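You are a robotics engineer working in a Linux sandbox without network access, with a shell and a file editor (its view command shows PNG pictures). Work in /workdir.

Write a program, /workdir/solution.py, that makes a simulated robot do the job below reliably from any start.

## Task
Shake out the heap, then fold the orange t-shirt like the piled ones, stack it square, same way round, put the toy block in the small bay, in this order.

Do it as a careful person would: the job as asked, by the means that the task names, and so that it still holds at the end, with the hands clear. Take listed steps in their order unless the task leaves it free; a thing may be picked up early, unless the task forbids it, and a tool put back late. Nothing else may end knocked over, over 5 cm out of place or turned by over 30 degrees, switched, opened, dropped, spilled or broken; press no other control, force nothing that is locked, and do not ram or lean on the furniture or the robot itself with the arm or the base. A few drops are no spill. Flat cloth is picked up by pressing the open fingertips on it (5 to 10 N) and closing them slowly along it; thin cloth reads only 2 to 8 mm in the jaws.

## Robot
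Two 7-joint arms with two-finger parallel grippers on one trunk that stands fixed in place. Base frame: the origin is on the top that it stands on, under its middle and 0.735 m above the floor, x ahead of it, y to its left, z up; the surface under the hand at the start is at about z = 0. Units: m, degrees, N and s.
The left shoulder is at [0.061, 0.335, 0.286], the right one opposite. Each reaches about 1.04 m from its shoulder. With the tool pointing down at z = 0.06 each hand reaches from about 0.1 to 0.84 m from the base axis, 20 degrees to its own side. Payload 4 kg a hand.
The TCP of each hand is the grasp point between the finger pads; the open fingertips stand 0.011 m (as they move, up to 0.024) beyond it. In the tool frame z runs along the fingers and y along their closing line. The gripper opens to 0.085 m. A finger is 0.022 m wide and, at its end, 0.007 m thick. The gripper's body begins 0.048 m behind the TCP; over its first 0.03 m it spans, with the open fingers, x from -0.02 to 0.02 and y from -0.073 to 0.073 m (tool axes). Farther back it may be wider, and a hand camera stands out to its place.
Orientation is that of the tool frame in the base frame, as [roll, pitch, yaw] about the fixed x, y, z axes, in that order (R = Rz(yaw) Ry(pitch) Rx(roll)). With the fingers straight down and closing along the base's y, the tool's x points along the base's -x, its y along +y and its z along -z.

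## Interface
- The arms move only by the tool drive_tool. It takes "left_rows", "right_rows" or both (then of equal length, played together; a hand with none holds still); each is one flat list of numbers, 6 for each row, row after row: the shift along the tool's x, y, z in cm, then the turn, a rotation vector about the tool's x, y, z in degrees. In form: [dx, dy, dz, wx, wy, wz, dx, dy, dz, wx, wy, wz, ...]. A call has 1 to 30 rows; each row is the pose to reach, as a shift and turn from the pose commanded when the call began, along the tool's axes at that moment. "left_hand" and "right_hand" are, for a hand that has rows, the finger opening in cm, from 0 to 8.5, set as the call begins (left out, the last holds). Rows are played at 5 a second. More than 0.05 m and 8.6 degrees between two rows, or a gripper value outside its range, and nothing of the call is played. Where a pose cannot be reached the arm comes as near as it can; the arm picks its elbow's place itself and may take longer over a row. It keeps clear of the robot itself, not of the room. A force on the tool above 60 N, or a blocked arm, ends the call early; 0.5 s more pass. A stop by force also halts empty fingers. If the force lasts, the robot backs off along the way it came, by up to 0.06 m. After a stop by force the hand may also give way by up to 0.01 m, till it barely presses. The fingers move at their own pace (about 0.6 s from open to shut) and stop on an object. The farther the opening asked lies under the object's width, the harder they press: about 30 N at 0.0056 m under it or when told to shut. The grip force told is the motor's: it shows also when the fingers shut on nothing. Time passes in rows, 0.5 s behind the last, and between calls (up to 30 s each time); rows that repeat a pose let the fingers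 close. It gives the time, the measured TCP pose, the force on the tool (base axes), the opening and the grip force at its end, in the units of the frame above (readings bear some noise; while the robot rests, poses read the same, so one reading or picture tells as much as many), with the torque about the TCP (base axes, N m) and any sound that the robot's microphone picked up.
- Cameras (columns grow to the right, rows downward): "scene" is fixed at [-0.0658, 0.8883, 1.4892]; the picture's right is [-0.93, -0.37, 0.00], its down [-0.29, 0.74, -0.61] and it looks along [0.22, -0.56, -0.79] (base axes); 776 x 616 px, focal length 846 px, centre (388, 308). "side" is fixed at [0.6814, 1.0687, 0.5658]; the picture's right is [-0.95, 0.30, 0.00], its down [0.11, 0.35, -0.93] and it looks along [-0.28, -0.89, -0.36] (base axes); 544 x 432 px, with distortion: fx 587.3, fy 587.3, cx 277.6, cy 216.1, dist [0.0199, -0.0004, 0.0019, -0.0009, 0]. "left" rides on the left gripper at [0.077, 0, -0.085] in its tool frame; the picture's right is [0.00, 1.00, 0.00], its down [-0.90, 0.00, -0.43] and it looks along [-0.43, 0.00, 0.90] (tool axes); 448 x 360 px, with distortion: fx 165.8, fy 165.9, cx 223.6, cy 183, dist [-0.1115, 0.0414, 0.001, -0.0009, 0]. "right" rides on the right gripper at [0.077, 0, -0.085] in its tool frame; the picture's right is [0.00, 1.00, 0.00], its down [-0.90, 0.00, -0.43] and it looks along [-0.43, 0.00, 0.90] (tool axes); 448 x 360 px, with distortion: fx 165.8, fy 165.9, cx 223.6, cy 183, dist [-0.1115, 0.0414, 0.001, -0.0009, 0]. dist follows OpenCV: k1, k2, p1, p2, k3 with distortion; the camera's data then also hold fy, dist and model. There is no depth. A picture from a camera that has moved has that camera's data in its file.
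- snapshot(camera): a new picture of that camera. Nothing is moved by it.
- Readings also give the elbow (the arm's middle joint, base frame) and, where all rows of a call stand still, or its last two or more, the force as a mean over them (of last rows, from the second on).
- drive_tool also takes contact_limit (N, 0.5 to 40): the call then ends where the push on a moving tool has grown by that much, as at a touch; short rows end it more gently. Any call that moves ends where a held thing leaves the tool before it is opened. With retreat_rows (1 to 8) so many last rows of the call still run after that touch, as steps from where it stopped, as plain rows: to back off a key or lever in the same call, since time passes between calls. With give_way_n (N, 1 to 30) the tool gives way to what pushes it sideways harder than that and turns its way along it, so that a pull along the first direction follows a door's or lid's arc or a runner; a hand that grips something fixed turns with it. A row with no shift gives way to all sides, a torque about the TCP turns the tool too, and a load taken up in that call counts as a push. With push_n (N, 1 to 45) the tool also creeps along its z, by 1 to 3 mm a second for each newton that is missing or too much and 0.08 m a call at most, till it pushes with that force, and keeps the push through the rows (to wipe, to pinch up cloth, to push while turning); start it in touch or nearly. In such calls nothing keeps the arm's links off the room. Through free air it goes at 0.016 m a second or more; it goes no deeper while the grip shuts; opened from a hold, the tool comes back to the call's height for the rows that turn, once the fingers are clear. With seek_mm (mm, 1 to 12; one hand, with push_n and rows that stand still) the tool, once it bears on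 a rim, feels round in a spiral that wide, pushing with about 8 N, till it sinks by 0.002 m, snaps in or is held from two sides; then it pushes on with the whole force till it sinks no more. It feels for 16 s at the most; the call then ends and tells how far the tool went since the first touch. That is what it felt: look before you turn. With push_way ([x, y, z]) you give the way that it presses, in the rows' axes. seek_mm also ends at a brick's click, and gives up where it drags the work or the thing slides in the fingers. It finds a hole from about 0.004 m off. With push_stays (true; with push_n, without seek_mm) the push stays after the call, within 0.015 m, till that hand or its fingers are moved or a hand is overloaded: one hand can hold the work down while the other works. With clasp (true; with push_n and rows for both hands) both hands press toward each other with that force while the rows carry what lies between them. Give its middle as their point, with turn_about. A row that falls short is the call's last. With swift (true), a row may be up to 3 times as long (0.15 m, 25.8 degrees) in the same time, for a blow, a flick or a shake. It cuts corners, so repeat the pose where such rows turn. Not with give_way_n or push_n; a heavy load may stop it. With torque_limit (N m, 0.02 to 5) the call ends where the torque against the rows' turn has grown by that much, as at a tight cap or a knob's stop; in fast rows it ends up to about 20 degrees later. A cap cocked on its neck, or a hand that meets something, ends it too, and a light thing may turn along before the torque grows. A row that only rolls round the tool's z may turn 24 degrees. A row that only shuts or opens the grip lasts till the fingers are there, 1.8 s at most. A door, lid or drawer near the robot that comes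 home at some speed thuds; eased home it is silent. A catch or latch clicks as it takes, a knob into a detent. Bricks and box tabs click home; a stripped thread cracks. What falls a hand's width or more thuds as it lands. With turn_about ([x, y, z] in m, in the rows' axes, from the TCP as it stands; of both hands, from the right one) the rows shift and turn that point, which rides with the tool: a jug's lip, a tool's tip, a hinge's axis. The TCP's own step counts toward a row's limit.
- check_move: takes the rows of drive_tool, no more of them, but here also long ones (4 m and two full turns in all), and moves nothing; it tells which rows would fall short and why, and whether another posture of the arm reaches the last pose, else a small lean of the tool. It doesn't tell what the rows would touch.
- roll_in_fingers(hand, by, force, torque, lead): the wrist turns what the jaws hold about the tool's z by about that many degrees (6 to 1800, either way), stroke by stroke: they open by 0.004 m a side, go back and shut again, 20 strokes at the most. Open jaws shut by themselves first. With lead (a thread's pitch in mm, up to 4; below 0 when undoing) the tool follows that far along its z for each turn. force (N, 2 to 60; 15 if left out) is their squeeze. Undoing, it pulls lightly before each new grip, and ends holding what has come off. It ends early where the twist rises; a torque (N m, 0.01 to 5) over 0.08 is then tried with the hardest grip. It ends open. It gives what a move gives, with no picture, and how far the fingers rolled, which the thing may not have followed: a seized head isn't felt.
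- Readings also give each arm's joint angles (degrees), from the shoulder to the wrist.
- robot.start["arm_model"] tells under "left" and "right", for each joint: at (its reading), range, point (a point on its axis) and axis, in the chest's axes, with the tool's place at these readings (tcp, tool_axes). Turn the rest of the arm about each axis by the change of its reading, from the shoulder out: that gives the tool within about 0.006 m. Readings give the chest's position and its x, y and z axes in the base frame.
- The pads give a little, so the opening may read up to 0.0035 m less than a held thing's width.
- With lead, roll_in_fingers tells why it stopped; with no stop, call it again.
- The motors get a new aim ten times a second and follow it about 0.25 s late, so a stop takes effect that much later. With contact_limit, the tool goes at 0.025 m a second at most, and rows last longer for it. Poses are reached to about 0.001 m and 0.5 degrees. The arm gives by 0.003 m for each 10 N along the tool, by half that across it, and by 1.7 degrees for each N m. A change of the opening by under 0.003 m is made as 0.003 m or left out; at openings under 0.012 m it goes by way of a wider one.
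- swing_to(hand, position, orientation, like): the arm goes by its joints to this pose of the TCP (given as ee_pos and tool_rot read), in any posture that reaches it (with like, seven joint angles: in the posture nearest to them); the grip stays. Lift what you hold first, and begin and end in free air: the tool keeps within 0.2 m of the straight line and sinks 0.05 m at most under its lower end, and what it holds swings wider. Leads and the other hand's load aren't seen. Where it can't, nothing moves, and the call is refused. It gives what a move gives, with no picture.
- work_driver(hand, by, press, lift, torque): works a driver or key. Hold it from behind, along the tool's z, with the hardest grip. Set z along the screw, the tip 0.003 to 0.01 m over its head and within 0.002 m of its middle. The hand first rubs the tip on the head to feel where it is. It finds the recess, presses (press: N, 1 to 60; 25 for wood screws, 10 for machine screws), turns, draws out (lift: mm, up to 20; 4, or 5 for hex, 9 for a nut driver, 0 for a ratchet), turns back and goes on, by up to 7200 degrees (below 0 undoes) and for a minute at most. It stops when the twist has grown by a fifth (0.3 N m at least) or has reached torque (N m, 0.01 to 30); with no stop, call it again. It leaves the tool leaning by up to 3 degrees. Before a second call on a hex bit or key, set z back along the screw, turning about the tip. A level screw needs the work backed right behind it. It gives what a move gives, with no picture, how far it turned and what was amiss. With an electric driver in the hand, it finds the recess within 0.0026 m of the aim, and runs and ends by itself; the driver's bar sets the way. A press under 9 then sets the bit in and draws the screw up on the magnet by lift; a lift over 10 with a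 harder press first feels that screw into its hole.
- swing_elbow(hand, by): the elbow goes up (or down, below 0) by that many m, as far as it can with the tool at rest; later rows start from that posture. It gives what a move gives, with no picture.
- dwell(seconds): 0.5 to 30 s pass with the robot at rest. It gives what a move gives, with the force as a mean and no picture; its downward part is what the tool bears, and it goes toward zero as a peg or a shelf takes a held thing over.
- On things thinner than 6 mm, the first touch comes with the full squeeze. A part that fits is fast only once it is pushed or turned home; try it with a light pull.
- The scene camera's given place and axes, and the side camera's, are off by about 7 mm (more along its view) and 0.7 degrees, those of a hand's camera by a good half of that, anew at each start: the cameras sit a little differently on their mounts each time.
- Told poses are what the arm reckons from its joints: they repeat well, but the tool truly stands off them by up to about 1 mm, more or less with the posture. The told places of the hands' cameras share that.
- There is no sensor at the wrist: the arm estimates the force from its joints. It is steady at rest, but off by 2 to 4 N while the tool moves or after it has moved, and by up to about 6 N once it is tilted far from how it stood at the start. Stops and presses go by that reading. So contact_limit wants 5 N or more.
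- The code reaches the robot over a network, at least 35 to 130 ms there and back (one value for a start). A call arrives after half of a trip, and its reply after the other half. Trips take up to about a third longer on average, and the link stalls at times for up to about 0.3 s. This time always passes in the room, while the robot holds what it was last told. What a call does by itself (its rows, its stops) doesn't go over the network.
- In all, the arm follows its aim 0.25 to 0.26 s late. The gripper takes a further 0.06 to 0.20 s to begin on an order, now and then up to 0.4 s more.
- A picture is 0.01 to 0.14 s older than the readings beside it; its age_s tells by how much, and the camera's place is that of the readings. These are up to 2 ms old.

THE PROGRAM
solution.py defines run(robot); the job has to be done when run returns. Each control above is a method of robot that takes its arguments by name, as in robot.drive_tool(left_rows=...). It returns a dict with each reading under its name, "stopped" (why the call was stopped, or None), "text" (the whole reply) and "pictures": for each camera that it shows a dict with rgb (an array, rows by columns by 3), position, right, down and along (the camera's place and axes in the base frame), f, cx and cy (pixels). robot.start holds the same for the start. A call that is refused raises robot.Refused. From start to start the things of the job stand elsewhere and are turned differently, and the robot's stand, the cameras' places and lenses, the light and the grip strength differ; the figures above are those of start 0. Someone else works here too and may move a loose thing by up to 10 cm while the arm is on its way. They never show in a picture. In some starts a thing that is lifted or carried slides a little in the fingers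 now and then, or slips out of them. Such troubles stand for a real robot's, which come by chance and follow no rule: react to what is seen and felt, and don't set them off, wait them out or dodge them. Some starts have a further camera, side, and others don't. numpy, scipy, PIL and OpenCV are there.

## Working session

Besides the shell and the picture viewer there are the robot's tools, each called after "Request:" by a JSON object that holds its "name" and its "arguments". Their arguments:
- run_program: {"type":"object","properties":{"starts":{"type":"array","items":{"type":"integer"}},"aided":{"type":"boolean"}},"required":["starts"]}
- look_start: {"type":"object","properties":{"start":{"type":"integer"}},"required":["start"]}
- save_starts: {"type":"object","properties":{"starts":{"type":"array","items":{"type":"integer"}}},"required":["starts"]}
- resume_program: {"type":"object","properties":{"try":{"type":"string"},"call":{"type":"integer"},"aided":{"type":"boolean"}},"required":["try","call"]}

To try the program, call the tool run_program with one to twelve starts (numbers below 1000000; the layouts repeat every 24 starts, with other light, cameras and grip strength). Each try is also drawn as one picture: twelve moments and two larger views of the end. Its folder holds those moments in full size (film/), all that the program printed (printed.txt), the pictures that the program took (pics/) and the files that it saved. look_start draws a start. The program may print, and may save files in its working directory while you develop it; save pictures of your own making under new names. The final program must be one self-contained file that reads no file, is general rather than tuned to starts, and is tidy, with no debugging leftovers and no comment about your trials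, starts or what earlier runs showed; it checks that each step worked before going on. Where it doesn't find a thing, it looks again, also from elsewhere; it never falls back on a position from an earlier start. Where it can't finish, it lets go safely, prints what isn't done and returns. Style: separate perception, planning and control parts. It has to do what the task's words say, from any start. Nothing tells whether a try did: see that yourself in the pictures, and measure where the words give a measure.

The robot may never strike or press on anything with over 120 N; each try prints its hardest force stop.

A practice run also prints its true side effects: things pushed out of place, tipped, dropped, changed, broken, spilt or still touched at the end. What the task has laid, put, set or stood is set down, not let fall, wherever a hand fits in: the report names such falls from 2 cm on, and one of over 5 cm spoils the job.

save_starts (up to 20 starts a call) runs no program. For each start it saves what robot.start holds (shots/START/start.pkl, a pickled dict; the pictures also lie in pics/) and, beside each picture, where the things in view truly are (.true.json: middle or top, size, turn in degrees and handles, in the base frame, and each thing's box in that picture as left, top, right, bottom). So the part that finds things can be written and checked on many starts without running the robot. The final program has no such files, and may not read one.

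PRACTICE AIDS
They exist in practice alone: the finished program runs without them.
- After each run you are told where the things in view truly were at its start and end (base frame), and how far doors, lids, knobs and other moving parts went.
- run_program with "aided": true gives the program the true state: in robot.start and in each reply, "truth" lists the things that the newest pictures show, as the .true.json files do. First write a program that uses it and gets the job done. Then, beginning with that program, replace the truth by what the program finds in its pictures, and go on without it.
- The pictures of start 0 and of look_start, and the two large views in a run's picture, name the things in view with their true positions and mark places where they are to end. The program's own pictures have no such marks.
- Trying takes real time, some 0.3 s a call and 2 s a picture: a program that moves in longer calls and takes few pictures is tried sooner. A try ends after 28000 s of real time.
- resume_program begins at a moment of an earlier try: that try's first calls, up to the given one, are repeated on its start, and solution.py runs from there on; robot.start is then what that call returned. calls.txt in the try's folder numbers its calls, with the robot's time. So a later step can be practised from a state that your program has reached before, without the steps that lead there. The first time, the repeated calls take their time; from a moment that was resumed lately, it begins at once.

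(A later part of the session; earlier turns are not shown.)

Request:
{"name": "run_program", "arguments": {"starts": [2311,2351,2362,2384,2422,2438,2464,2472,2499,2525,2557,2587], "aided": true}}

```text
start 2311: the program ran to its end; ended at 299 s after 155 calls; force stops 0; side effects: none; picture: runs/022_start2311/film.png
truly, at the start (base frame, m): orange t-shirt middle [0.48, 0.159, 0.032], its own corners (two of the hem, then the upper outer ends) [[0.435, 0.093, 0.001], [0.473, 0.155, 0.001], [0.588, 0.137, 0.001], [0.386, 0.163, 0.001]], the middle of its top edge [0.55, 0.211, 0.005], 21% lying open; toy block middle [0.02, 0.149, 0.02], turned -25.0 degrees; small bay top [0.453, -0.422, 0.005], turned -41.0 degrees; folded teal t-shirt middle [0.563, -0.292, 0.036], turned -40.0 degrees; folded blue t-shirt middle [0.576, -0.285, 0.015], turned -43.0 degrees; memory tray middle [0.545, -0.318, 0.009], turned -41.0 degrees; packet of paper clips middle [0.532, 0.352, 0.021], turned -42.0 degrees
truly, at the end (base frame, m): orange t-shirt middle [0.555, -0.296, 0.061], its own corners (two of the hem, then the upper outer ends) [[0.588, -0.214, 0.058], [0.655, -0.273, 0.054], [0.559, -0.213, 0.056], [0.588, -0.336, 0.059]], the middle of its top edge [0.614, -0.221, 0.066], 25% lying open; toy block middle [0.457, -0.42, 0.025], turned -131.0 degrees; small bay top [0.453, -0.422, 0.005], turned -41.0 degrees; folded teal t-shirt middle [0.563, -0.292, 0.036], turned -40.0 degrees; memory tray middle [0.545, -0.318, 0.009], turned -41.0 degrees; folded blue t-shirt middle [0.576, -0.285, 0.015], turned -43.0 degrees
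The shirt is folded and stacked, and the block is in the small bay.

start 2351: the program ran to its end; ended at 224 s after 116 calls; force stops 0; side effects: none; picture: runs/022_start2351/film.png
truly, at the start (base frame, m): orange t-shirt middle [0.597, 0.271, 0.032], its own corners (two of the hem, then the upper outer ends) [[0.518, 0.274, 0.001], [0.59, 0.275, 0.001], [0.637, 0.168, 0.001], [0.549, 0.353, 0.001]], the middle of its top edge [0.678, 0.241, 0.005], 21% lying open; toy block middle [0.302, 0.579, 0.02], turned -81.0 degrees; small bay top [0.173, -0.102, 0.005], turned -98.0 degrees; folded teal t-shirt middle [0.342, -0.122, 0.036], turned -97.0 degrees; folded blue t-shirt middle [0.351, -0.137, 0.015], turned -99.0 degrees; memory tray middle [0.311, -0.121, 0.009], turned -98.0 degrees
truly, at the end (base frame, m): orange t-shirt middle [0.338, -0.121, 0.06], its own corners (two of the hem, then the upper outer ends) [[0.407, -0.08, 0.055], [0.422, -0.169, 0.053], [0.367, -0.156, 0.055], [0.361, -0.071, 0.058]], the middle of its top edge [0.442, -0.155, 0.048], 28% lying open; toy block middle [0.18, -0.105, 0.025], turned 173.0 degrees; small bay top [0.173, -0.102, 0.005], turned -98.0 degrees; folded teal t-shirt middle [0.342, -0.122, 0.036], turned -97.0 degrees; memory tray middle [0.311, -0.121, 0.009], turned -98.0 degrees; folded blue t-shirt middle [0.351, -0.137, 0.015], turned -99.0 degrees; brown shipping box back bottom flap middle [-0.039, -0.141, -0.123], turned to 0.0 degrees (shut 90.0, open 0.0)
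truly, parts that move: brown shipping box left bottom flap turns from 90 (shut) to 0 (open) degrees: 0 at the start, 0 to 0 on the way, 0 at the end; brown shipping box front bottom flap turns from 90 (shut) to 0 (open) degrees: 0 at the start, 0 to 0 on the way, 0 at the end; brown shipping box back bottom flap turns from 90 (shut) to 0 (open) degrees: 0 at the start, 0 to 0 on the way, 0 at the end
The shirt is folded and stacked, and the block is in the small bay.

start 2362: the program ran to its end; ended at 220 s after 115 calls; force stops 0; side effects: none; picture: runs/022_start2362/film.png
truly, at the start (base frame, m): orange t-shirt middle [0.681, 0.275, 0.032], its own corners (two of the hem, then the upper outer ends) [[0.603, 0.288, 0.001], [0.675, 0.28, 0.001], [0.708, 0.169, 0.001], [0.644, 0.362, 0.001]], the middle of its top edge [0.758, 0.235, 0.005], 21% lying open; toy block middle [0.363, 0.556, 0.02], turned -99.0 degrees; small bay top [0.21, -0.212, 0.005], turned -89.0 degrees; folded teal t-shirt middle [0.38, -0.205, 0.036], turned -87.0 degrees; folded blue t-shirt middle [0.391, -0.211, 0.015], turned -90.0 degrees; memory tray middle [0.349, -0.209, 0.009], turned -89.0 degrees
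truly, at the end (base frame, m): orange t-shirt middle [0.373, -0.205, 0.062], its own corners (two of the hem, then the upper outer ends) [[0.468, -0.17, 0.06], [0.456, -0.23, 0.052], [0.384, -0.239, 0.056], [0.381, -0.26, 0.064]], the middle of its top edge [0.461, -0.199, 0.058], 24% lying open; toy block middle [0.212, -0.216, 0.025], turned -178.0 degrees; small bay top [0.21, -0.212, 0.005], turned -89.0 degrees; folded teal t-shirt middle [0.38, -0.205, 0.036], turned -87.0 degrees; memory tray middle [0.349, -0.209, 0.009], turned -89.0 degrees; folded blue t-shirt middle [0.391, -0.211, 0.015], turned -90.0 degrees; brown shipping box back bottom flap middle [0.011, -0.191, -0.123], turned to 0.0 degrees (shut 90.0, open 0.0); brown shipping box front bottom flap middle [0.011, -0.021, -0.133], turned to 0.0 degrees (shut 90.0, open 0.0); brown shipping box left bottom flap middle [0.015, 0.014, -0.126], turned to 0.0 degrees (shut 90.0, open 0.0)
truly, parts that move: brown shipping box left bottom flap turns from 90 (shut) to 0 (open) degrees: 0 at the start, 0 to 0 on the way, 0 at the end; brown shipping box front bottom flap turns from 90 (shut) to 0 (open) degrees: 0 at the start, 0 to 0 on the way, 0 at the end; brown shipping box back bottom flap turns from 90 (shut) to 0 (open) degrees: 0 at the start, 0 to 0 on the way, 0 at the end
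The shirt is folded and stacked, and the block is in the small bay.

start 2384: the program ran to its end; ended at 248 s after 126 calls; force stops 0; side effects: none; picture: runs/022_start2384/film.png
truly, at the start (base frame, m): orange t-shirt middle [0.581, 0.02, 0.032], its own corners (two of the hem, then the upper outer ends) [[0.507, -0.01, 0.001], [0.573, 0.021, 0.001], [0.659, -0.058, 0.001], [0.504, 0.075, 0.001]], the middle of its top edge [0.668, 0.025, 0.005], 21% lying open; toy block middle [0.314, 0.282, 0.02], turned -72.0 degrees; small bay top [0.189, -0.429, 0.005], turned -81.0 degrees; folded teal t-shirt middle [0.357, -0.4, 0.036], turned -80.0 degrees; folded blue t-shirt middle [0.371, -0.4, 0.015], turned -83.0 degrees; memory tray middle [0.327, -0.408, 0.009], turned -81.0 degrees
truly, at the end (base frame, m): orange t-shirt middle [0.351, -0.396, 0.063], its own corners (two of the hem, then the upper outer ends) [[0.439, -0.388, 0.065], [0.449, -0.403, 0.06], [0.404, -0.313, 0.061], [0.318, -0.418, 0.065]], the middle of its top edge [0.437, -0.388, 0.072], 21% lying open; toy block middle [0.193, -0.43, 0.025], turned 99.0 degrees; small bay top [0.189, -0.429, 0.005], turned -81.0 degrees; folded teal t-shirt middle [0.357, -0.4, 0.036], turned -80.0 degrees; memory tray middle [0.327, -0.408, 0.009], turned -81.0 degrees; folded blue t-shirt middle [0.371, -0.4, 0.015], turned -83.0 degrees
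The shirt is folded and stacked, and the block is in the small bay.

start 2422: the program ran to its end; ended at 235 s after 121 calls; force stops 0; side effects: none; picture: runs/022_start2422/film.png
truly, at the start (base frame, m): orange t-shirt middle [0.68, -0.056, 0.032], its own corners (two of the hem, then the upper outer ends) [[0.601, -0.06, 0.001], [0.673, -0.052, 0.001], [0.729, -0.154, 0.001], [0.625, 0.021, 0.001]], the middle of its top edge [0.764, -0.078, 0.005], 20% lying open; toy block middle [0.38, 0.27, 0.02], turned -108.0 degrees; small bay top [0.245, -0.483, 0.005], turned -80.0 degrees; folded teal t-shirt middle [0.412, -0.45, 0.036], turned -79.0 degrees; folded blue t-shirt middle [0.426, -0.449, 0.015], turned -81.0 degrees; memory tray middle [0.382, -0.459, 0.009], turned -80.0 degrees; blue towel middle [0.727, -0.417, 0.01], its own corners [[0.596, -0.601, 0.001], [0.817, -0.64, 0.001], [0.802, -0.189, 0.001], [0.628, -0.227, 0.001]], 59% lying open
truly, at the end (base frame, m): orange t-shirt middle [0.408, -0.455, 0.06], its own corners (two of the hem, then the upper outer ends) [[0.484, -0.43, 0.054], [0.527, -0.514, 0.05], [0.472, -0.391, 0.061], [0.407, -0.495, 0.068]], the middle of its top edge [0.508, -0.438, 0.05], 25% lying open; toy block middle [0.249, -0.484, 0.025], turned -169.0 degrees; small bay top [0.245, -0.483, 0.005], turned -80.0 degrees; folded teal t-shirt middle [0.412, -0.45, 0.036], turned -79.0 degrees; memory tray middle [0.382, -0.459, 0.009], turned -80.0 degrees; folded blue t-shirt middle [0.426, -0.449, 0.015], turned -81.0 degrees; brown shipping box back bottom flap middle [0.011, -0.441, -0.123], turned to 0.0 degrees (shut 90.0, open 0.0)
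truly, parts that move: brown shipping box left bottom flap turns from 90 (shut) to 0 (open) degrees: 0 at the start, 0 to 0 on the way, 0 at the end; brown shipping box front bottom flap turns from 90 (shut) to 0 (open) degrees: 0 at the start, 0 to 0 on the way, 0 at the end; brown shipping box back bottom flap turns from 90 (shut) to 0 (open) degrees: 0 at the start, 0 to 0 on the way, 0 at the end
The shirt is folded and stacked, and the block is in the small bay.

start 2438: the program ran to its end; ended at 235 s after 126 calls; force stops 0; side effects: none; picture: runs/022_start2438/film.png
truly, at the start (base frame, m): orange t-shirt middle [0.651, 0.115, 0.032], its own corners (two of the hem, then the upper outer ends) [[0.577, 0.087, 0.001], [0.644, 0.116, 0.001], [0.728, 0.035, 0.001], [0.576, 0.172, 0.001]], the middle of its top edge [0.738, 0.118, 0.005], 21% lying open; toy block middle [0.313, 0.389, 0.02], turned -116.0 degrees; small bay top [0.208, -0.293, 0.005], turned -103.0 degrees; folded teal t-shirt middle [0.375, -0.329, 0.036], turned -102.0 degrees; folded blue t-shirt middle [0.382, -0.342, 0.015], turned -105.0 degrees; memory tray middle [0.344, -0.325, 0.009], turned -103.0 degrees; packet of labels middle [0.821, 0.282, 0.025], turned -93.0 degrees; blue towel middle [0.677, -0.317, 0.01], its own corners [[0.546, -0.501, 0.001], [0.767, -0.54, 0.001], [0.752, -0.089, 0.001], [0.578, -0.127, 0.001]], 59% lying open; packet of paper clips middle [0.825, 0.173, 0.021], turned -87.0 degrees
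truly, at the end (base frame, m): orange t-shirt middle [0.37, -0.335, 0.062], its own corners (two of the hem, then the upper outer ends) [[0.462, -0.321, 0.051], [0.446, -0.395, 0.059], [0.469, -0.328, 0.055], [0.346, -0.371, 0.064]], the middle of its top edge [0.471, -0.353, 0.061], 25% lying open; toy block middle [0.211, -0.295, 0.025], turned -104.0 degrees; small bay top [0.208, -0.293, 0.005], turned -103.0 degrees; folded teal t-shirt middle [0.375, -0.329, 0.036], turned -102.0 degrees; memory tray middle [0.344, -0.325, 0.009], turned -103.0 degrees; folded blue t-shirt middle [0.382, -0.342, 0.015], turned -105.0 degrees
The shirt is folded and stacked, and the block is in the small bay.

start 2464: the program ran to its end; ended at 218 s after 116 calls; force stops 0; side effects: none; picture: runs/022_start2464/film.png
truly, at the start (base frame, m): orange t-shirt middle [0.645, 0.215, 0.032], its own corners (two of the hem, then the upper outer ends) [[0.565, 0.215, 0.001], [0.638, 0.219, 0.001], [0.688, 0.114, 0.001], [0.594, 0.295, 0.001]], the middle of its top edge [0.727, 0.188, 0.005], 20% lying open; toy block middle [0.373, 0.562, 0.02], turned -97.0 degrees; small bay top [0.223, -0.242, 0.005], turned -73.0 degrees; folded teal t-shirt middle [0.384, -0.187, 0.036], turned -71.0 degrees; folded blue t-shirt middle [0.397, -0.188, 0.015], turned -74.0 degrees; memory tray middle [0.355, -0.2, 0.009], turned -73.0 degrees; blue towel middle [0.727, -0.167, 0.01], its own corners [[0.596, -0.351, 0.001], [0.817, -0.39, 0.001], [0.802, 0.061, 0.001], [0.628, 0.023, 0.001]], 59% lying open
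truly, at the end (base frame, m): orange t-shirt middle [0.386, -0.191, 0.061], its own corners (two of the hem, then the upper outer ends) [[0.452, -0.117, 0.052], [0.471, -0.222, 0.057], [0.404, -0.226, 0.056], [0.44, -0.24, 0.076]], the middle of its top edge [0.494, -0.16, 0.047], 28% lying open; toy block middle [0.228, -0.243, 0.025], turned -162.0 degrees; small bay top [0.223, -0.242, 0.005], turned -73.0 degrees; folded teal t-shirt middle [0.384, -0.187, 0.036], turned -71.0 degrees; memory tray middle [0.355, -0.2, 0.009], turned -73.0 degrees; folded blue t-shirt middle [0.397, -0.188, 0.015], turned -74.0 degrees; brown shipping box back bottom flap middle [0.011, -0.191, -0.123], turned to 0.0 degrees (shut 90.0, open 0.0); brown shipping box front bottom flap middle [0.011, -0.021, -0.133], turned to 0.0 degrees (shut 90.0, open 0.0); brown shipping box left bottom flap middle [0.015, 0.014, -0.126], turned to 0.0 degrees (shut 90.0, open 0.0)
truly, parts that move: brown shipping box left bottom flap turns from 90 (shut) to 0 (open) degrees: 0 at the start, 0 to 0 on the way, 0 at the end; brown shipping box front bottom flap turns from 90 (shut) to 0 (open) degrees: 0 at the start, 0 to 0 on the way, 0 at the end; brown shipping box back bottom flap turns from 90 (shut) to 0 (open) degrees: 0 at the start, 0 to 0 on the way, 0 at the end
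The shirt is folded and stacked, and the block is in the small bay.

start 2472: the program ran to its end; ended at 234 s after 121 calls; force stops 0; side effects: none; picture: runs/022_start2472/film.png
truly, at the start (base frame, m): orange t-shirt middle [0.646, -0.04, 0.032], its own corners (two of the hem, then the upper outer ends) [[0.567, -0.034, 0.001], [0.64, -0.036, 0.001], [0.682, -0.145, 0.001], [0.602, 0.043, 0.001]], the middle of its top edge [0.726, -0.074, 0.005], 21% lying open; toy block middle [0.347, 0.271, 0.02], turned -72.0 degrees; small bay top [0.247, -0.442, 0.005], turned -83.0 degrees; folded teal t-shirt middle [0.415, -0.418, 0.036], turned -82.0 degrees; folded blue t-shirt middle [0.429, -0.42, 0.015], turned -85.0 degrees; memory tray middle [0.385, -0.425, 0.009], turned -83.0 degrees; blue towel middle [0.727, -0.417, 0.01], its own corners [[0.596, -0.601, 0.001], [0.817, -0.64, 0.001], [0.802, -0.189, 0.001], [0.628, -0.227, 0.001]], 59% lying open
truly, at the end (base frame, m): orange t-shirt middle [0.412, -0.423, 0.061], its own corners (two of the hem, then the upper outer ends) [[0.478, -0.394, 0.062], [0.504, -0.456, 0.059], [0.449, -0.407, 0.051], [0.449, -0.486, 0.067]], the middle of its top edge [0.514, -0.409, 0.049], 26% lying open; toy block middle [0.251, -0.442, 0.025], turned 97.0 degrees; small bay top [0.247, -0.442, 0.005], turned -83.0 degrees; folded teal t-shirt middle [0.415, -0.418, 0.036], turned -82.0 degrees; memory tray middle [0.385, -0.425, 0.009], turned -83.0 degrees; folded blue t-shirt middle [0.429, -0.42, 0.015], turned -85.0 degrees
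The shirt is folded and stacked, and the block is in the small bay.

start 2499: the program ran to its end; ended at 220 s after 115 calls; force stops 0; side effects: none; picture: runs/022_start2499/film.png
truly, at the start (base frame, m): orange t-shirt middle [0.709, 0.169, 0.032], its own corners (two of the hem, then the upper outer ends) [[0.632, 0.151, 0.001], [0.702, 0.171, 0.001], [0.774, 0.08, 0.001], [0.643, 0.235, 0.001]], the middle of its top edge [0.796, 0.16, 0.005], 20% lying open; toy block middle [0.388, 0.463, 0.02], turned -97.0 degrees; small bay top [0.234, -0.313, 0.005], turned -68.0 degrees; folded teal t-shirt middle [0.39, -0.246, 0.036], turned -67.0 degrees; folded blue t-shirt middle [0.403, -0.25, 0.015], turned -69.0 degrees; memory tray middle [0.363, -0.261, 0.009], turned -68.0 degrees; blue towel middle [0.727, -0.267, 0.01], its own corners [[0.596, -0.451, 0.001], [0.817, -0.49, 0.001], [0.802, -0.039, 0.001], [0.628, -0.077, 0.001]], 59% lying open; packet of drawing pins middle [0.875, -0.116, 0.021], turned -87.0 degrees; packet of price tags middle [0.871, -0.003, 0.025], turned -93.0 degrees; packet of labels middle [0.871, 0.332, 0.025], turned -93.0 degrees
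truly, at the end (base frame, m): orange t-shirt middle [0.39, -0.249, 0.062], its own corners (two of the hem, then the upper outer ends) [[0.456, -0.189, 0.057], [0.483, -0.264, 0.059], [0.407, -0.233, 0.051], [0.445, -0.295, 0.071]], the middle of its top edge [0.485, -0.223, 0.048], 25% lying open; toy block middle [0.238, -0.312, 0.025], turned -157.0 degrees; small bay top [0.234, -0.313, 0.005], turned -68.0 degrees; folded teal t-shirt middle [0.39, -0.246, 0.036], turned -67.0 degrees; memory tray middle [0.363, -0.261, 0.009], turned -68.0 degrees; folded blue t-shirt middle [0.403, -0.25, 0.015], turned -69.0 degrees; brown shipping box back bottom flap middle [0.011, -0.291, -0.123], turned to 0.0 degrees (shut 90.0, open 0.0); brown shipping box front bottom flap middle [0.011, -0.121, -0.133], turned to 0.0 degrees (shut 90.0, open 0.0); brown shipping box left bottom flap middle [0.015, -0.086, -0.126], turned to 0.0 degrees (shut 90.0, open 0.0)
truly, parts that move: brown shipping box left bottom flap turns from 90 (shut) to 0 (open) degrees: 0 at the start, 0 to 0 on the way, 0 at the end; brown shipping box front bottom flap turns from 90 (shut) to 0 (open) degrees: 0 at the start, 0 to 0 on the way, 0 at the end; brown shipping box back bottom flap turns from 90 (shut) to 0 (open) degrees: 0 at the start, 0 to 0 on the way, 0 at the end
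The shirt is folded and stacked, and the block is in the small bay.

start 2525: the program ran to its end; ended at 243 s after 117 calls; force stops 0; side effects: none; picture: runs/022_start2525/film.png
truly, at the start (base frame, m): orange t-shirt middle [0.716, 0.005, 0.032], its own corners (two of the hem, then the upper outer ends) [[0.637, 0.004, 0.001], [0.71, 0.009, 0.001], [0.762, -0.095, 0.001], [0.664, 0.084, 0.001]], the middle of its top edge [0.799, -0.021, 0.005], 21% lying open; toy block middle [0.37, 0.342, 0.02], turned -108.0 degrees; small bay top [0.261, -0.289, 0.005], turned -111.0 degrees; folded teal t-shirt middle [0.421, -0.347, 0.036], turned -110.0 degrees; folded blue t-shirt middle [0.427, -0.356, 0.015], turned -113.0 degrees; memory tray middle [0.39, -0.339, 0.009], turned -111.0 degrees
truly, at the end (base frame, m): orange t-shirt middle [0.419, -0.346, 0.062], its own corners (two of the hem, then the upper outer ends) [[0.497, -0.351, 0.059], [0.486, -0.398, 0.057], [0.412, -0.37, 0.055], [0.417, -0.413, 0.064]], the middle of its top edge [0.516, -0.388, 0.048], 25% lying open; toy block middle [0.267, -0.292, 0.025], turned 159.0 degrees; small bay top [0.261, -0.289, 0.005], turned -111.0 degrees; folded teal t-shirt middle [0.421, -0.347, 0.036], turned -110.0 degrees; memory tray middle [0.39, -0.339, 0.009], turned -111.0 degrees; folded blue t-shirt middle [0.427, -0.356, 0.015], turned -113.0 degrees
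The shirt is folded and stacked, and the block is in the small bay.

start 2557: the program ran to its end; ended at 240 s after 117 calls; force stops 0; side effects: none; picture: runs/022_start2557/film.png
truly, at the start (base frame, m): orange t-shirt middle [0.646, -0.011, 0.032], its own corners (two of the hem, then the upper outer ends) [[0.568, 0.003, 0.001], [0.64, -0.006, 0.001], [0.672, -0.118, 0.001], [0.61, 0.077, 0.001]], the middle of its top edge [0.723, -0.051, 0.005], 20% lying open; toy block middle [0.389, 0.256, 0.02], turned -108.0 degrees; small bay top [0.238, -0.431, 0.005], turned -108.0 degrees; folded teal t-shirt middle [0.401, -0.48, 0.036], turned -107.0 degrees; folded blue t-shirt middle [0.407, -0.49, 0.015], turned -109.0 degrees; memory tray middle [0.37, -0.473, 0.009], turned -108.0 degrees; blue towel middle [0.727, -0.467, 0.01], its own corners [[0.596, -0.651, 0.001], [0.817, -0.69, 0.001], [0.802, -0.239, 0.001], [0.628, -0.277, 0.001]], 59% lying open
truly, at the end (base frame, m): orange t-shirt middle [0.397, -0.479, 0.062], its own corners (two of the hem, then the upper outer ends) [[0.466, -0.501, 0.058], [0.475, -0.52, 0.054], [0.479, -0.443, 0.061], [0.399, -0.549, 0.071]], the middle of its top edge [0.495, -0.514, 0.051], 24% lying open; toy block middle [0.241, -0.434, 0.025], turned 71.0 degrees; small bay top [0.238, -0.431, 0.005], turned -108.0 degrees; folded teal t-shirt middle [0.401, -0.48, 0.036], turned -107.0 degrees; memory tray middle [0.37, -0.473, 0.009], turned -108.0 degrees; folded blue t-shirt middle [0.407, -0.49, 0.015], turned -109.0 degrees
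The shirt is folded and stacked, and the block is in the small bay.

start 2587: the program ran to its end; ended at 254 s after 125 calls; force stops 0; side effects: none; picture: runs/022_start2587/film.png
truly, at the start (base frame, m): orange t-shirt middle [0.62, 0.02, 0.032], its own corners (two of the hem, then the upper outer ends) [[0.541, 0.017, 0.001], [0.613, 0.024, 0.001], [0.668, -0.079, 0.001], [0.566, 0.098, 0.001]], the middle of its top edge [0.704, -0.004, 0.005], 21% lying open; toy block middle [0.312, 0.286, 0.02], turned -95.0 degrees; small bay top [0.191, -0.437, 0.005], turned -85.0 degrees; folded teal t-shirt middle [0.36, -0.419, 0.036], turned -84.0 degrees; folded blue t-shirt middle [0.374, -0.422, 0.015], turned -86.0 degrees; memory tray middle [0.329, -0.425, 0.009], turned -85.0 degrees; blue towel middle [0.677, -0.417, 0.01], its own corners [[0.546, -0.601, 0.001], [0.767, -0.64, 0.001], [0.752, -0.189, 0.001], [0.578, -0.227, 0.001]], 59% lying open
truly, at the end (base frame, m): orange t-shirt middle [0.357, -0.417, 0.064], its own corners (two of the hem, then the upper outer ends) [[0.431, -0.408, 0.059], [0.422, -0.452, 0.062], [0.451, -0.37, 0.06], [0.371, -0.478, 0.065]], the middle of its top edge [0.449, -0.407, 0.064], 22% lying open; toy block middle [0.192, -0.437, 0.025], turned -85.0 degrees; small bay top [0.191, -0.437, 0.005], turned -85.0 degrees; folded teal t-shirt middle [0.36, -0.419, 0.036], turned -84.0 degrees; memory tray middle [0.329, -0.425, 0.009], turned -85.0 degrees; folded blue t-shirt middle [0.374, -0.422, 0.015], turned -86.0 degrees
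The shirt is folded and stacked, and the block is in the small bay.
```

```bash
cd /workdir; cp -r src src_022; python -m tools.fin 022; python -m tools.crease 022; grep -h -E "SETBACK|REFUSED|CRASH|MOVED|BALK" runs/022_*/log.txt | cut -c1-200 | head -30; for d in runs/022_*; do echo $d $(grep -E "^\w+ strain" $d/log.txt | awk '{print $1}' | grep -v -E "^s[1-6v]$" | tr '\n' ' ') $(grep -c "short by" $d/log.txt); done
```

```text
2311 T 205x181 all [225 197] w [164 164 175 187 196 154] off [-5  7] -2.4 | box 74,93 -95,90 -104,-63 102,-70 neck [87  7] top 86 open 0.25
2351 T 213x198 all [235 209] w [184 190 195 201 208 193] off [1 3] -1.8 | box -104,93 -95,-86 107,-101 86,81 neck [103 -21] top 87 open 0.28
2362 T 200x171 all [226 181] w [158 162 168 174 180 172] off [0 7] -1.2 | box -90,91 -104,-63 99,-85 82,89 neck [81  2] top 90 open 0.24
2384 T 192x153 all [219 170] w [154 156 155 153 152 149] off [2 4] -0.9 | box 92,69 -92,86 -91,-68 102,-82 neck [81 -2] top 92 open 0.21
2422 T 206x177 all [228 192] w [170 169 177 180 183 178] off [ 0 -5] -4.1 | box 94,66 -100,87 -100,-74 84,-109 neck [97 -7] top 83 open 0.25
2438 T 212x173 all [228 192] w [148 162 168 175 189 180] off [-1  1] -0.7 | box -98,81 -99,-71 96,-91 80,91 neck [99 -4] top 91 open 0.25
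2464 T 217x192 all [235 208] w [169 181 190 195 206 177] off [9 5] -5.1 | box 105,65 -88,92 -106,-66 102,-102 neck [113 -10] top 84 open 0.28
2472 T 218x177 all [233 194] w [161 164 177 180 187 177] off [ 3 -1] -5.2 | box 108,65 -96,85 -103,-74 99,-97 neck [99 -5] top 84 open 0.26
2499 T 212x175 all [229 191] w [159 163 173 179 187 165] off [5 3] -3.5 | box 78,89 -90,86 -99,-68 99,-98 neck [ 96 -16] top 91 open 0.25
2525 T 208x165 all [233 176] w [154 159 163 168 174 154] off [6 5] -4.2 | box -90,91 -100,-65 109,-86 104,59 neck [103  -6] top 89 open 0.25
2557 T 212x161 all [229 172] w [159 160 164 161 163 162] off [0 0] -2.3 | box -96,86 -100,-71 103,-86 95,67 neck [100  -5] top 93 open 0.24
2587 T 207x154 all [225 177] w [156 152 152 154 156 162] off [-1  4] -4.8 | box -88,94 -105,-56 100,-92 85,71 neck [90  3] top 97 open 0.22
2311 |  79 -13 w32  88  +4 w19 mid  77 |  61  -8 w19  79  -3 w23 mid  66
2362 |  81 -20 w23  90  -6 w23 mid  75 |  64  -9 w23  81  -2 w23 mid  71
2384 |  77  +1 w16  87  -8 w23 mid  84 |  60  -3 w20  77  -1 w23 mid  68
2422 |  79  +7 w23  87  +6 w23 mid  98 |  62  -4 w26  80 -11 w23 mid  64
2438 |  79 -20 w20  90  -5 w27 mid  70 |  66  -7 w23  83  -3 w23 mid  71
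2464 |  80  -3 w21  90  +0 w23 mid  85 |  65  +3 w21  83  -1 w23 mid  77
2472 |  83  -2 w28  92  -1 w23 mid  84 |  65  -4 w23  82  +0 w23 mid  75
2499 |  80  -3 w23  90  +0 w27 mid  84 |  64  -5 w16  82  -4 w23 mid  72
2525 |  82  -4 w21  91  -3 w21 mid  84 |  63  -6 w28  81  -3 w25 mid  71
2557 |  80 -12 w28  89  -4 w28 mid  76 |  65  -4 w23  83  -3 w23 mid  73
2587 |  79 -11 w28  87  +2 w23 mid  82 |  62  -8 w23  80  +0 w23 mid  69
   REFUSED swing_to {'hand': 'left', 'position': [-0.14286904257367394, 0.42558523458106073, 0.28542796115415037], 'like': [-157.9391620414162, 7.51367351772528, 0.0, 107.22554585735367, -1.3678809280
  MOVED toy block [0.02, 0.149, 0.02] [0.374, 0.136, 0.02] -37.0 0
  MOVED toy block [0.374, 0.136, 0.02] [0.457, -0.42, 0.025] -131.0 0
SETBACK fold_side stopped in row 9 (left hand): the arm was blocked (arm near the other arm); the commanded pose is now the measured one
  MOVED toy block [0.302, 0.579, 0.02] [0.18, -0.105, 0.025] 173.0 0
  MOVED toy block [0.363, 0.556, 0.02] [0.212, -0.216, 0.025] -178.0 0
  MOVED toy block [0.314, 0.282, 0.02] [0.297, 0.279, 0.02] -71.0 0
  MOVED toy block [0.297, 0.279, 0.02] [0.314, 0.286, 0.02] -75.0 0
  MOVED toy block [0.314, 0.286, 0.02] [0.193, -0.43, 0.025] 99.0 0
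  MOVED toy block [0.38, 0.27, 0.02] [0.347, 0.26, 0.02] -103.0 0
  MOVED toy block [0.346, 0.26, 0.02] [0.249, -0.484, 0.025] -169.0 0
  MOVED toy block [0.313, 0.389, 0.02] [0.211, -0.295, 0.025] -104.0 0
  MOVED toy block [0.373, 0.562, 0.02] [0.228, -0.243, 0.025] -162.0 0
  MOVED toy block [0.347, 0.271, 0.02] [0.251, -0.442, 0.025] 97.0 0
  MOVED toy block [0.388, 0.463, 0.02] [0.238, -0.312, 0.025] -157.0 0
  MOVED toy block [0.37, 0.342, 0.02] [0.267, -0.292, 0.025] 159.0 0
  MOVED toy block [0.389, 0.256, 0.02] [0.241, -0.434, 0.025] 71.0 0
  MOVED toy block [0.312, 0.286, 0.02] [0.192, -0.437, 0.025] -85.0 0
runs/022_start2311 heap flap side side half stack stack block block block block block block 1
runs/022_start2351 heap flap side side half stack stack block block block 1
runs/022_start2362 heap flap side side half stack stack block block block 0
runs/022_start2384 heap flap side side half stack stack block block block 0
runs/022_start2422 heap flap side side half stack stack block block block 0
runs/022_start2438 heap flap side side half stack stack block block block block 0
runs/022_start2464 heap flap side side half stack stack block block block 0
runs/022_start2472 heap flap side side half stack stack block block block 0
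runs/022_start2499 heap flap side side half stack stack block block block 0
runs/022_start2525 heap flap side side half stack stack block block block 0
runs/022_start2557 heap flap side side half stack stack block block block 0
runs/022_start2587 heap flap side side half stack stack block block block 0
```

View /workdir/out/a.png

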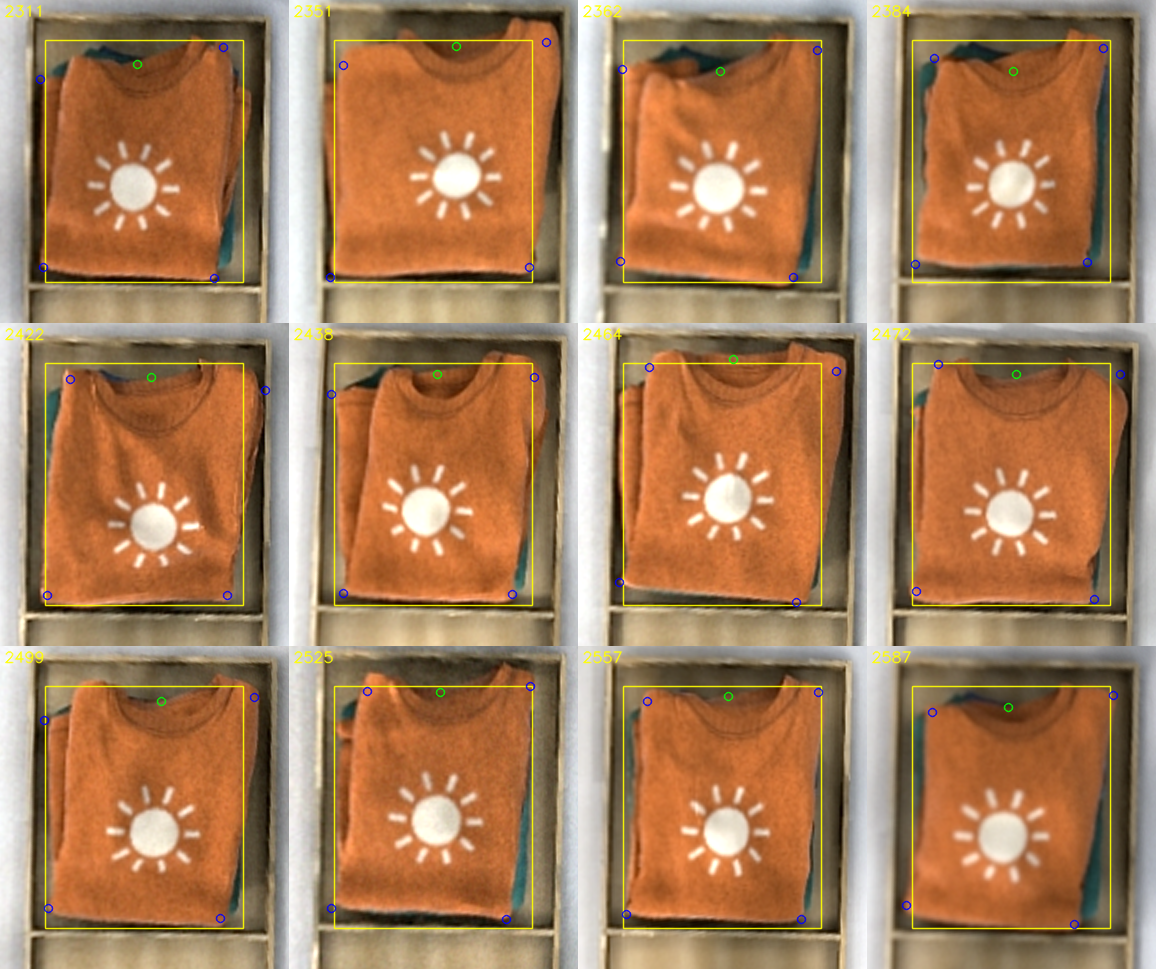

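```bash
cd /workdir && cat tools/chain.py; python -m tools.chain 022 2438 2464 2499 2587; for n in 2384 2422; do grep -n -E "MOVED|strain|^= survey" runs/022_start$n/log.txt | cut -c1-260 | head -22; done
```

```text
"""python -m tools.chain RUN starts..: last spread look, each side fold, packet, pile"""
from tools.s import *
from tools.stages import fused
import re
S=mod(); ims=[];lab=[]; res=0.0021
for d in dirs(int(sys.argv[1])):
    n=d.split('start')[-1]
    if sys.argv[2:] and n not in sys.argv[2:]: continue
    txt=open(d+'/log.txt').read(); m=re.findall(r'= is_spread True \[(.*?)\] (\S+)',txt)[-1]; F=S.Frame(np.array(m[0].split(),float),float(m[1]))
    T=lambda p:sorted({os.path.basename(f).split('_')[0] for f in glob.glob(f'{d}/{p}*_right.pkl')})
    row=[]
    for t,w in [(t,.54) for t in T('s1')[-2:]]+[(T('s3')[0],.42),(T('s3')[-1],.26),(T('s4')[-1],.26)]:
        o=fused(d,t,(0.5,w),res,0.006,F.heading+180,F.at(-0.205)); W=o.shape[1]; o[::6,W//2]=(255,255,0); row.append(o)
    P=re.findall(r'pile true \[(.*?)\] (\S+)',txt)[-1] if 'pile true' in txt else re.findall(r' pile \[(.*?)\] (\S+)',txt)[-1]
    row.append(fused(d,T('s5')[0],(0.5,.26),res,0.06,float(P[1]),np.array(P[0].split(),float)))
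    o=np.hstack(row); cv2.putText(o,n,(4,16),0,0.6,(0,255,255),2); ims.append(o)
W=max(o.shape[1] for o in ims); cv2.imwrite('out/a.png',np.vstack([np.pad(o,((0,0),(0,W-o.shape[1]),(0,0))) for o in ims]))
9:sv strain 0 choices 4 clear 4
41:sv strain 0 choices 2 clear 2
50:= survey None cal [-2.406  0.37  -8.46 ] [ 5.102  5.024 -3.591] wall [ 0.825 -0.161] 0.3 side -0.601 block [0.314 0.278] 16.7 0.037 x 0.033 pile [ 0.354 -0.401] 11.1 0.208 x 0.171 tray [ 0.328 -0.409] -170.7 0.356 x 0.245 laid [0.61 0.1 ] 0.0 pile true [ 0.
51:s1 strain 0 choices 4 clear 4
62:heap strain 0 choices 1 clear 1
121:s1 strain 0 choices 4 clear 4
130:  MOVED toy block [0.314, 0.282, 0.02] [0.297, 0.279, 0.02] -71.0 0
134:flap strain 0 choices 3 clear 3
161:s1 strain 0 choices 4 clear 4
177:side strain 0 choices 6 clear 6
213:s3 strain 0 choices 4 clear 4
235:  MOVED toy block [0.297, 0.279, 0.02] [0.314, 0.286, 0.02] -75.0 0
239:side strain 0 choices 6 clear 6
270:s3 strain 0 choices 4 clear 4
290:half strain 0 choices 3 clear 3
322:s4 strain 0 choices 4 clear 4
342:stack strain 0 choices 2 clear 2
351:stack strain 0 choices 3 clear 3
395:s5 strain 0 choices 4 clear 4
419:block strain 0 choices 4 clear 4
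441:block strain 0 choices 2 clear 2
455:block strain 0 choices 2 clear 2
9:sv strain 0 choices 4 clear 4
41:sv strain 0 choices 2 clear 2
50:= survey None cal [ 2.704 -0.62   2.692] [-1.799 -0.89   2.567] wall [ 0.882 -0.177] 0.4 side -0.651 block [0.379 0.269] 71.6 0.038 x 0.037 pile [ 0.408 -0.45 ] 12.9 0.210 x 0.173 tray [ 0.384 -0.458] -169.5 0.355 x 0.245 laid [0.65 0.08] 0.0 pile true [ 0.
51:s1 strain 0 choices 4 clear 4
62:heap strain 0 choices 1 clear 1
114:s1 strain 0 choices 4 clear 4
123:  MOVED toy block [0.38, 0.27, 0.02] [0.347, 0.26, 0.02] -103.0 0
127:flap strain 0 choices 3 clear 3
166:s1 strain 0 choices 4 clear 4
185:side strain 0 choices 6 clear 6
216:s3 strain 0 choices 4 clear 4
238:side strain 0 choices 6 clear 6
269:s3 strain 0 choices 4 clear 4
289:half strain 0 choices 3 clear 3
321:s4 strain 0 choices 4 clear 4
338:stack strain 0 choices 2 clear 2
347:stack strain 0 choices 3 clear 3
390:s5 strain 0 choices 4 clear 4
414:block strain 0 choices 4 clear 4
432:block strain 0 choices 2 clear 2
446:block strain 0 choices 2 clear 2
491:s6 strain 0 choices 4 clear 4
```

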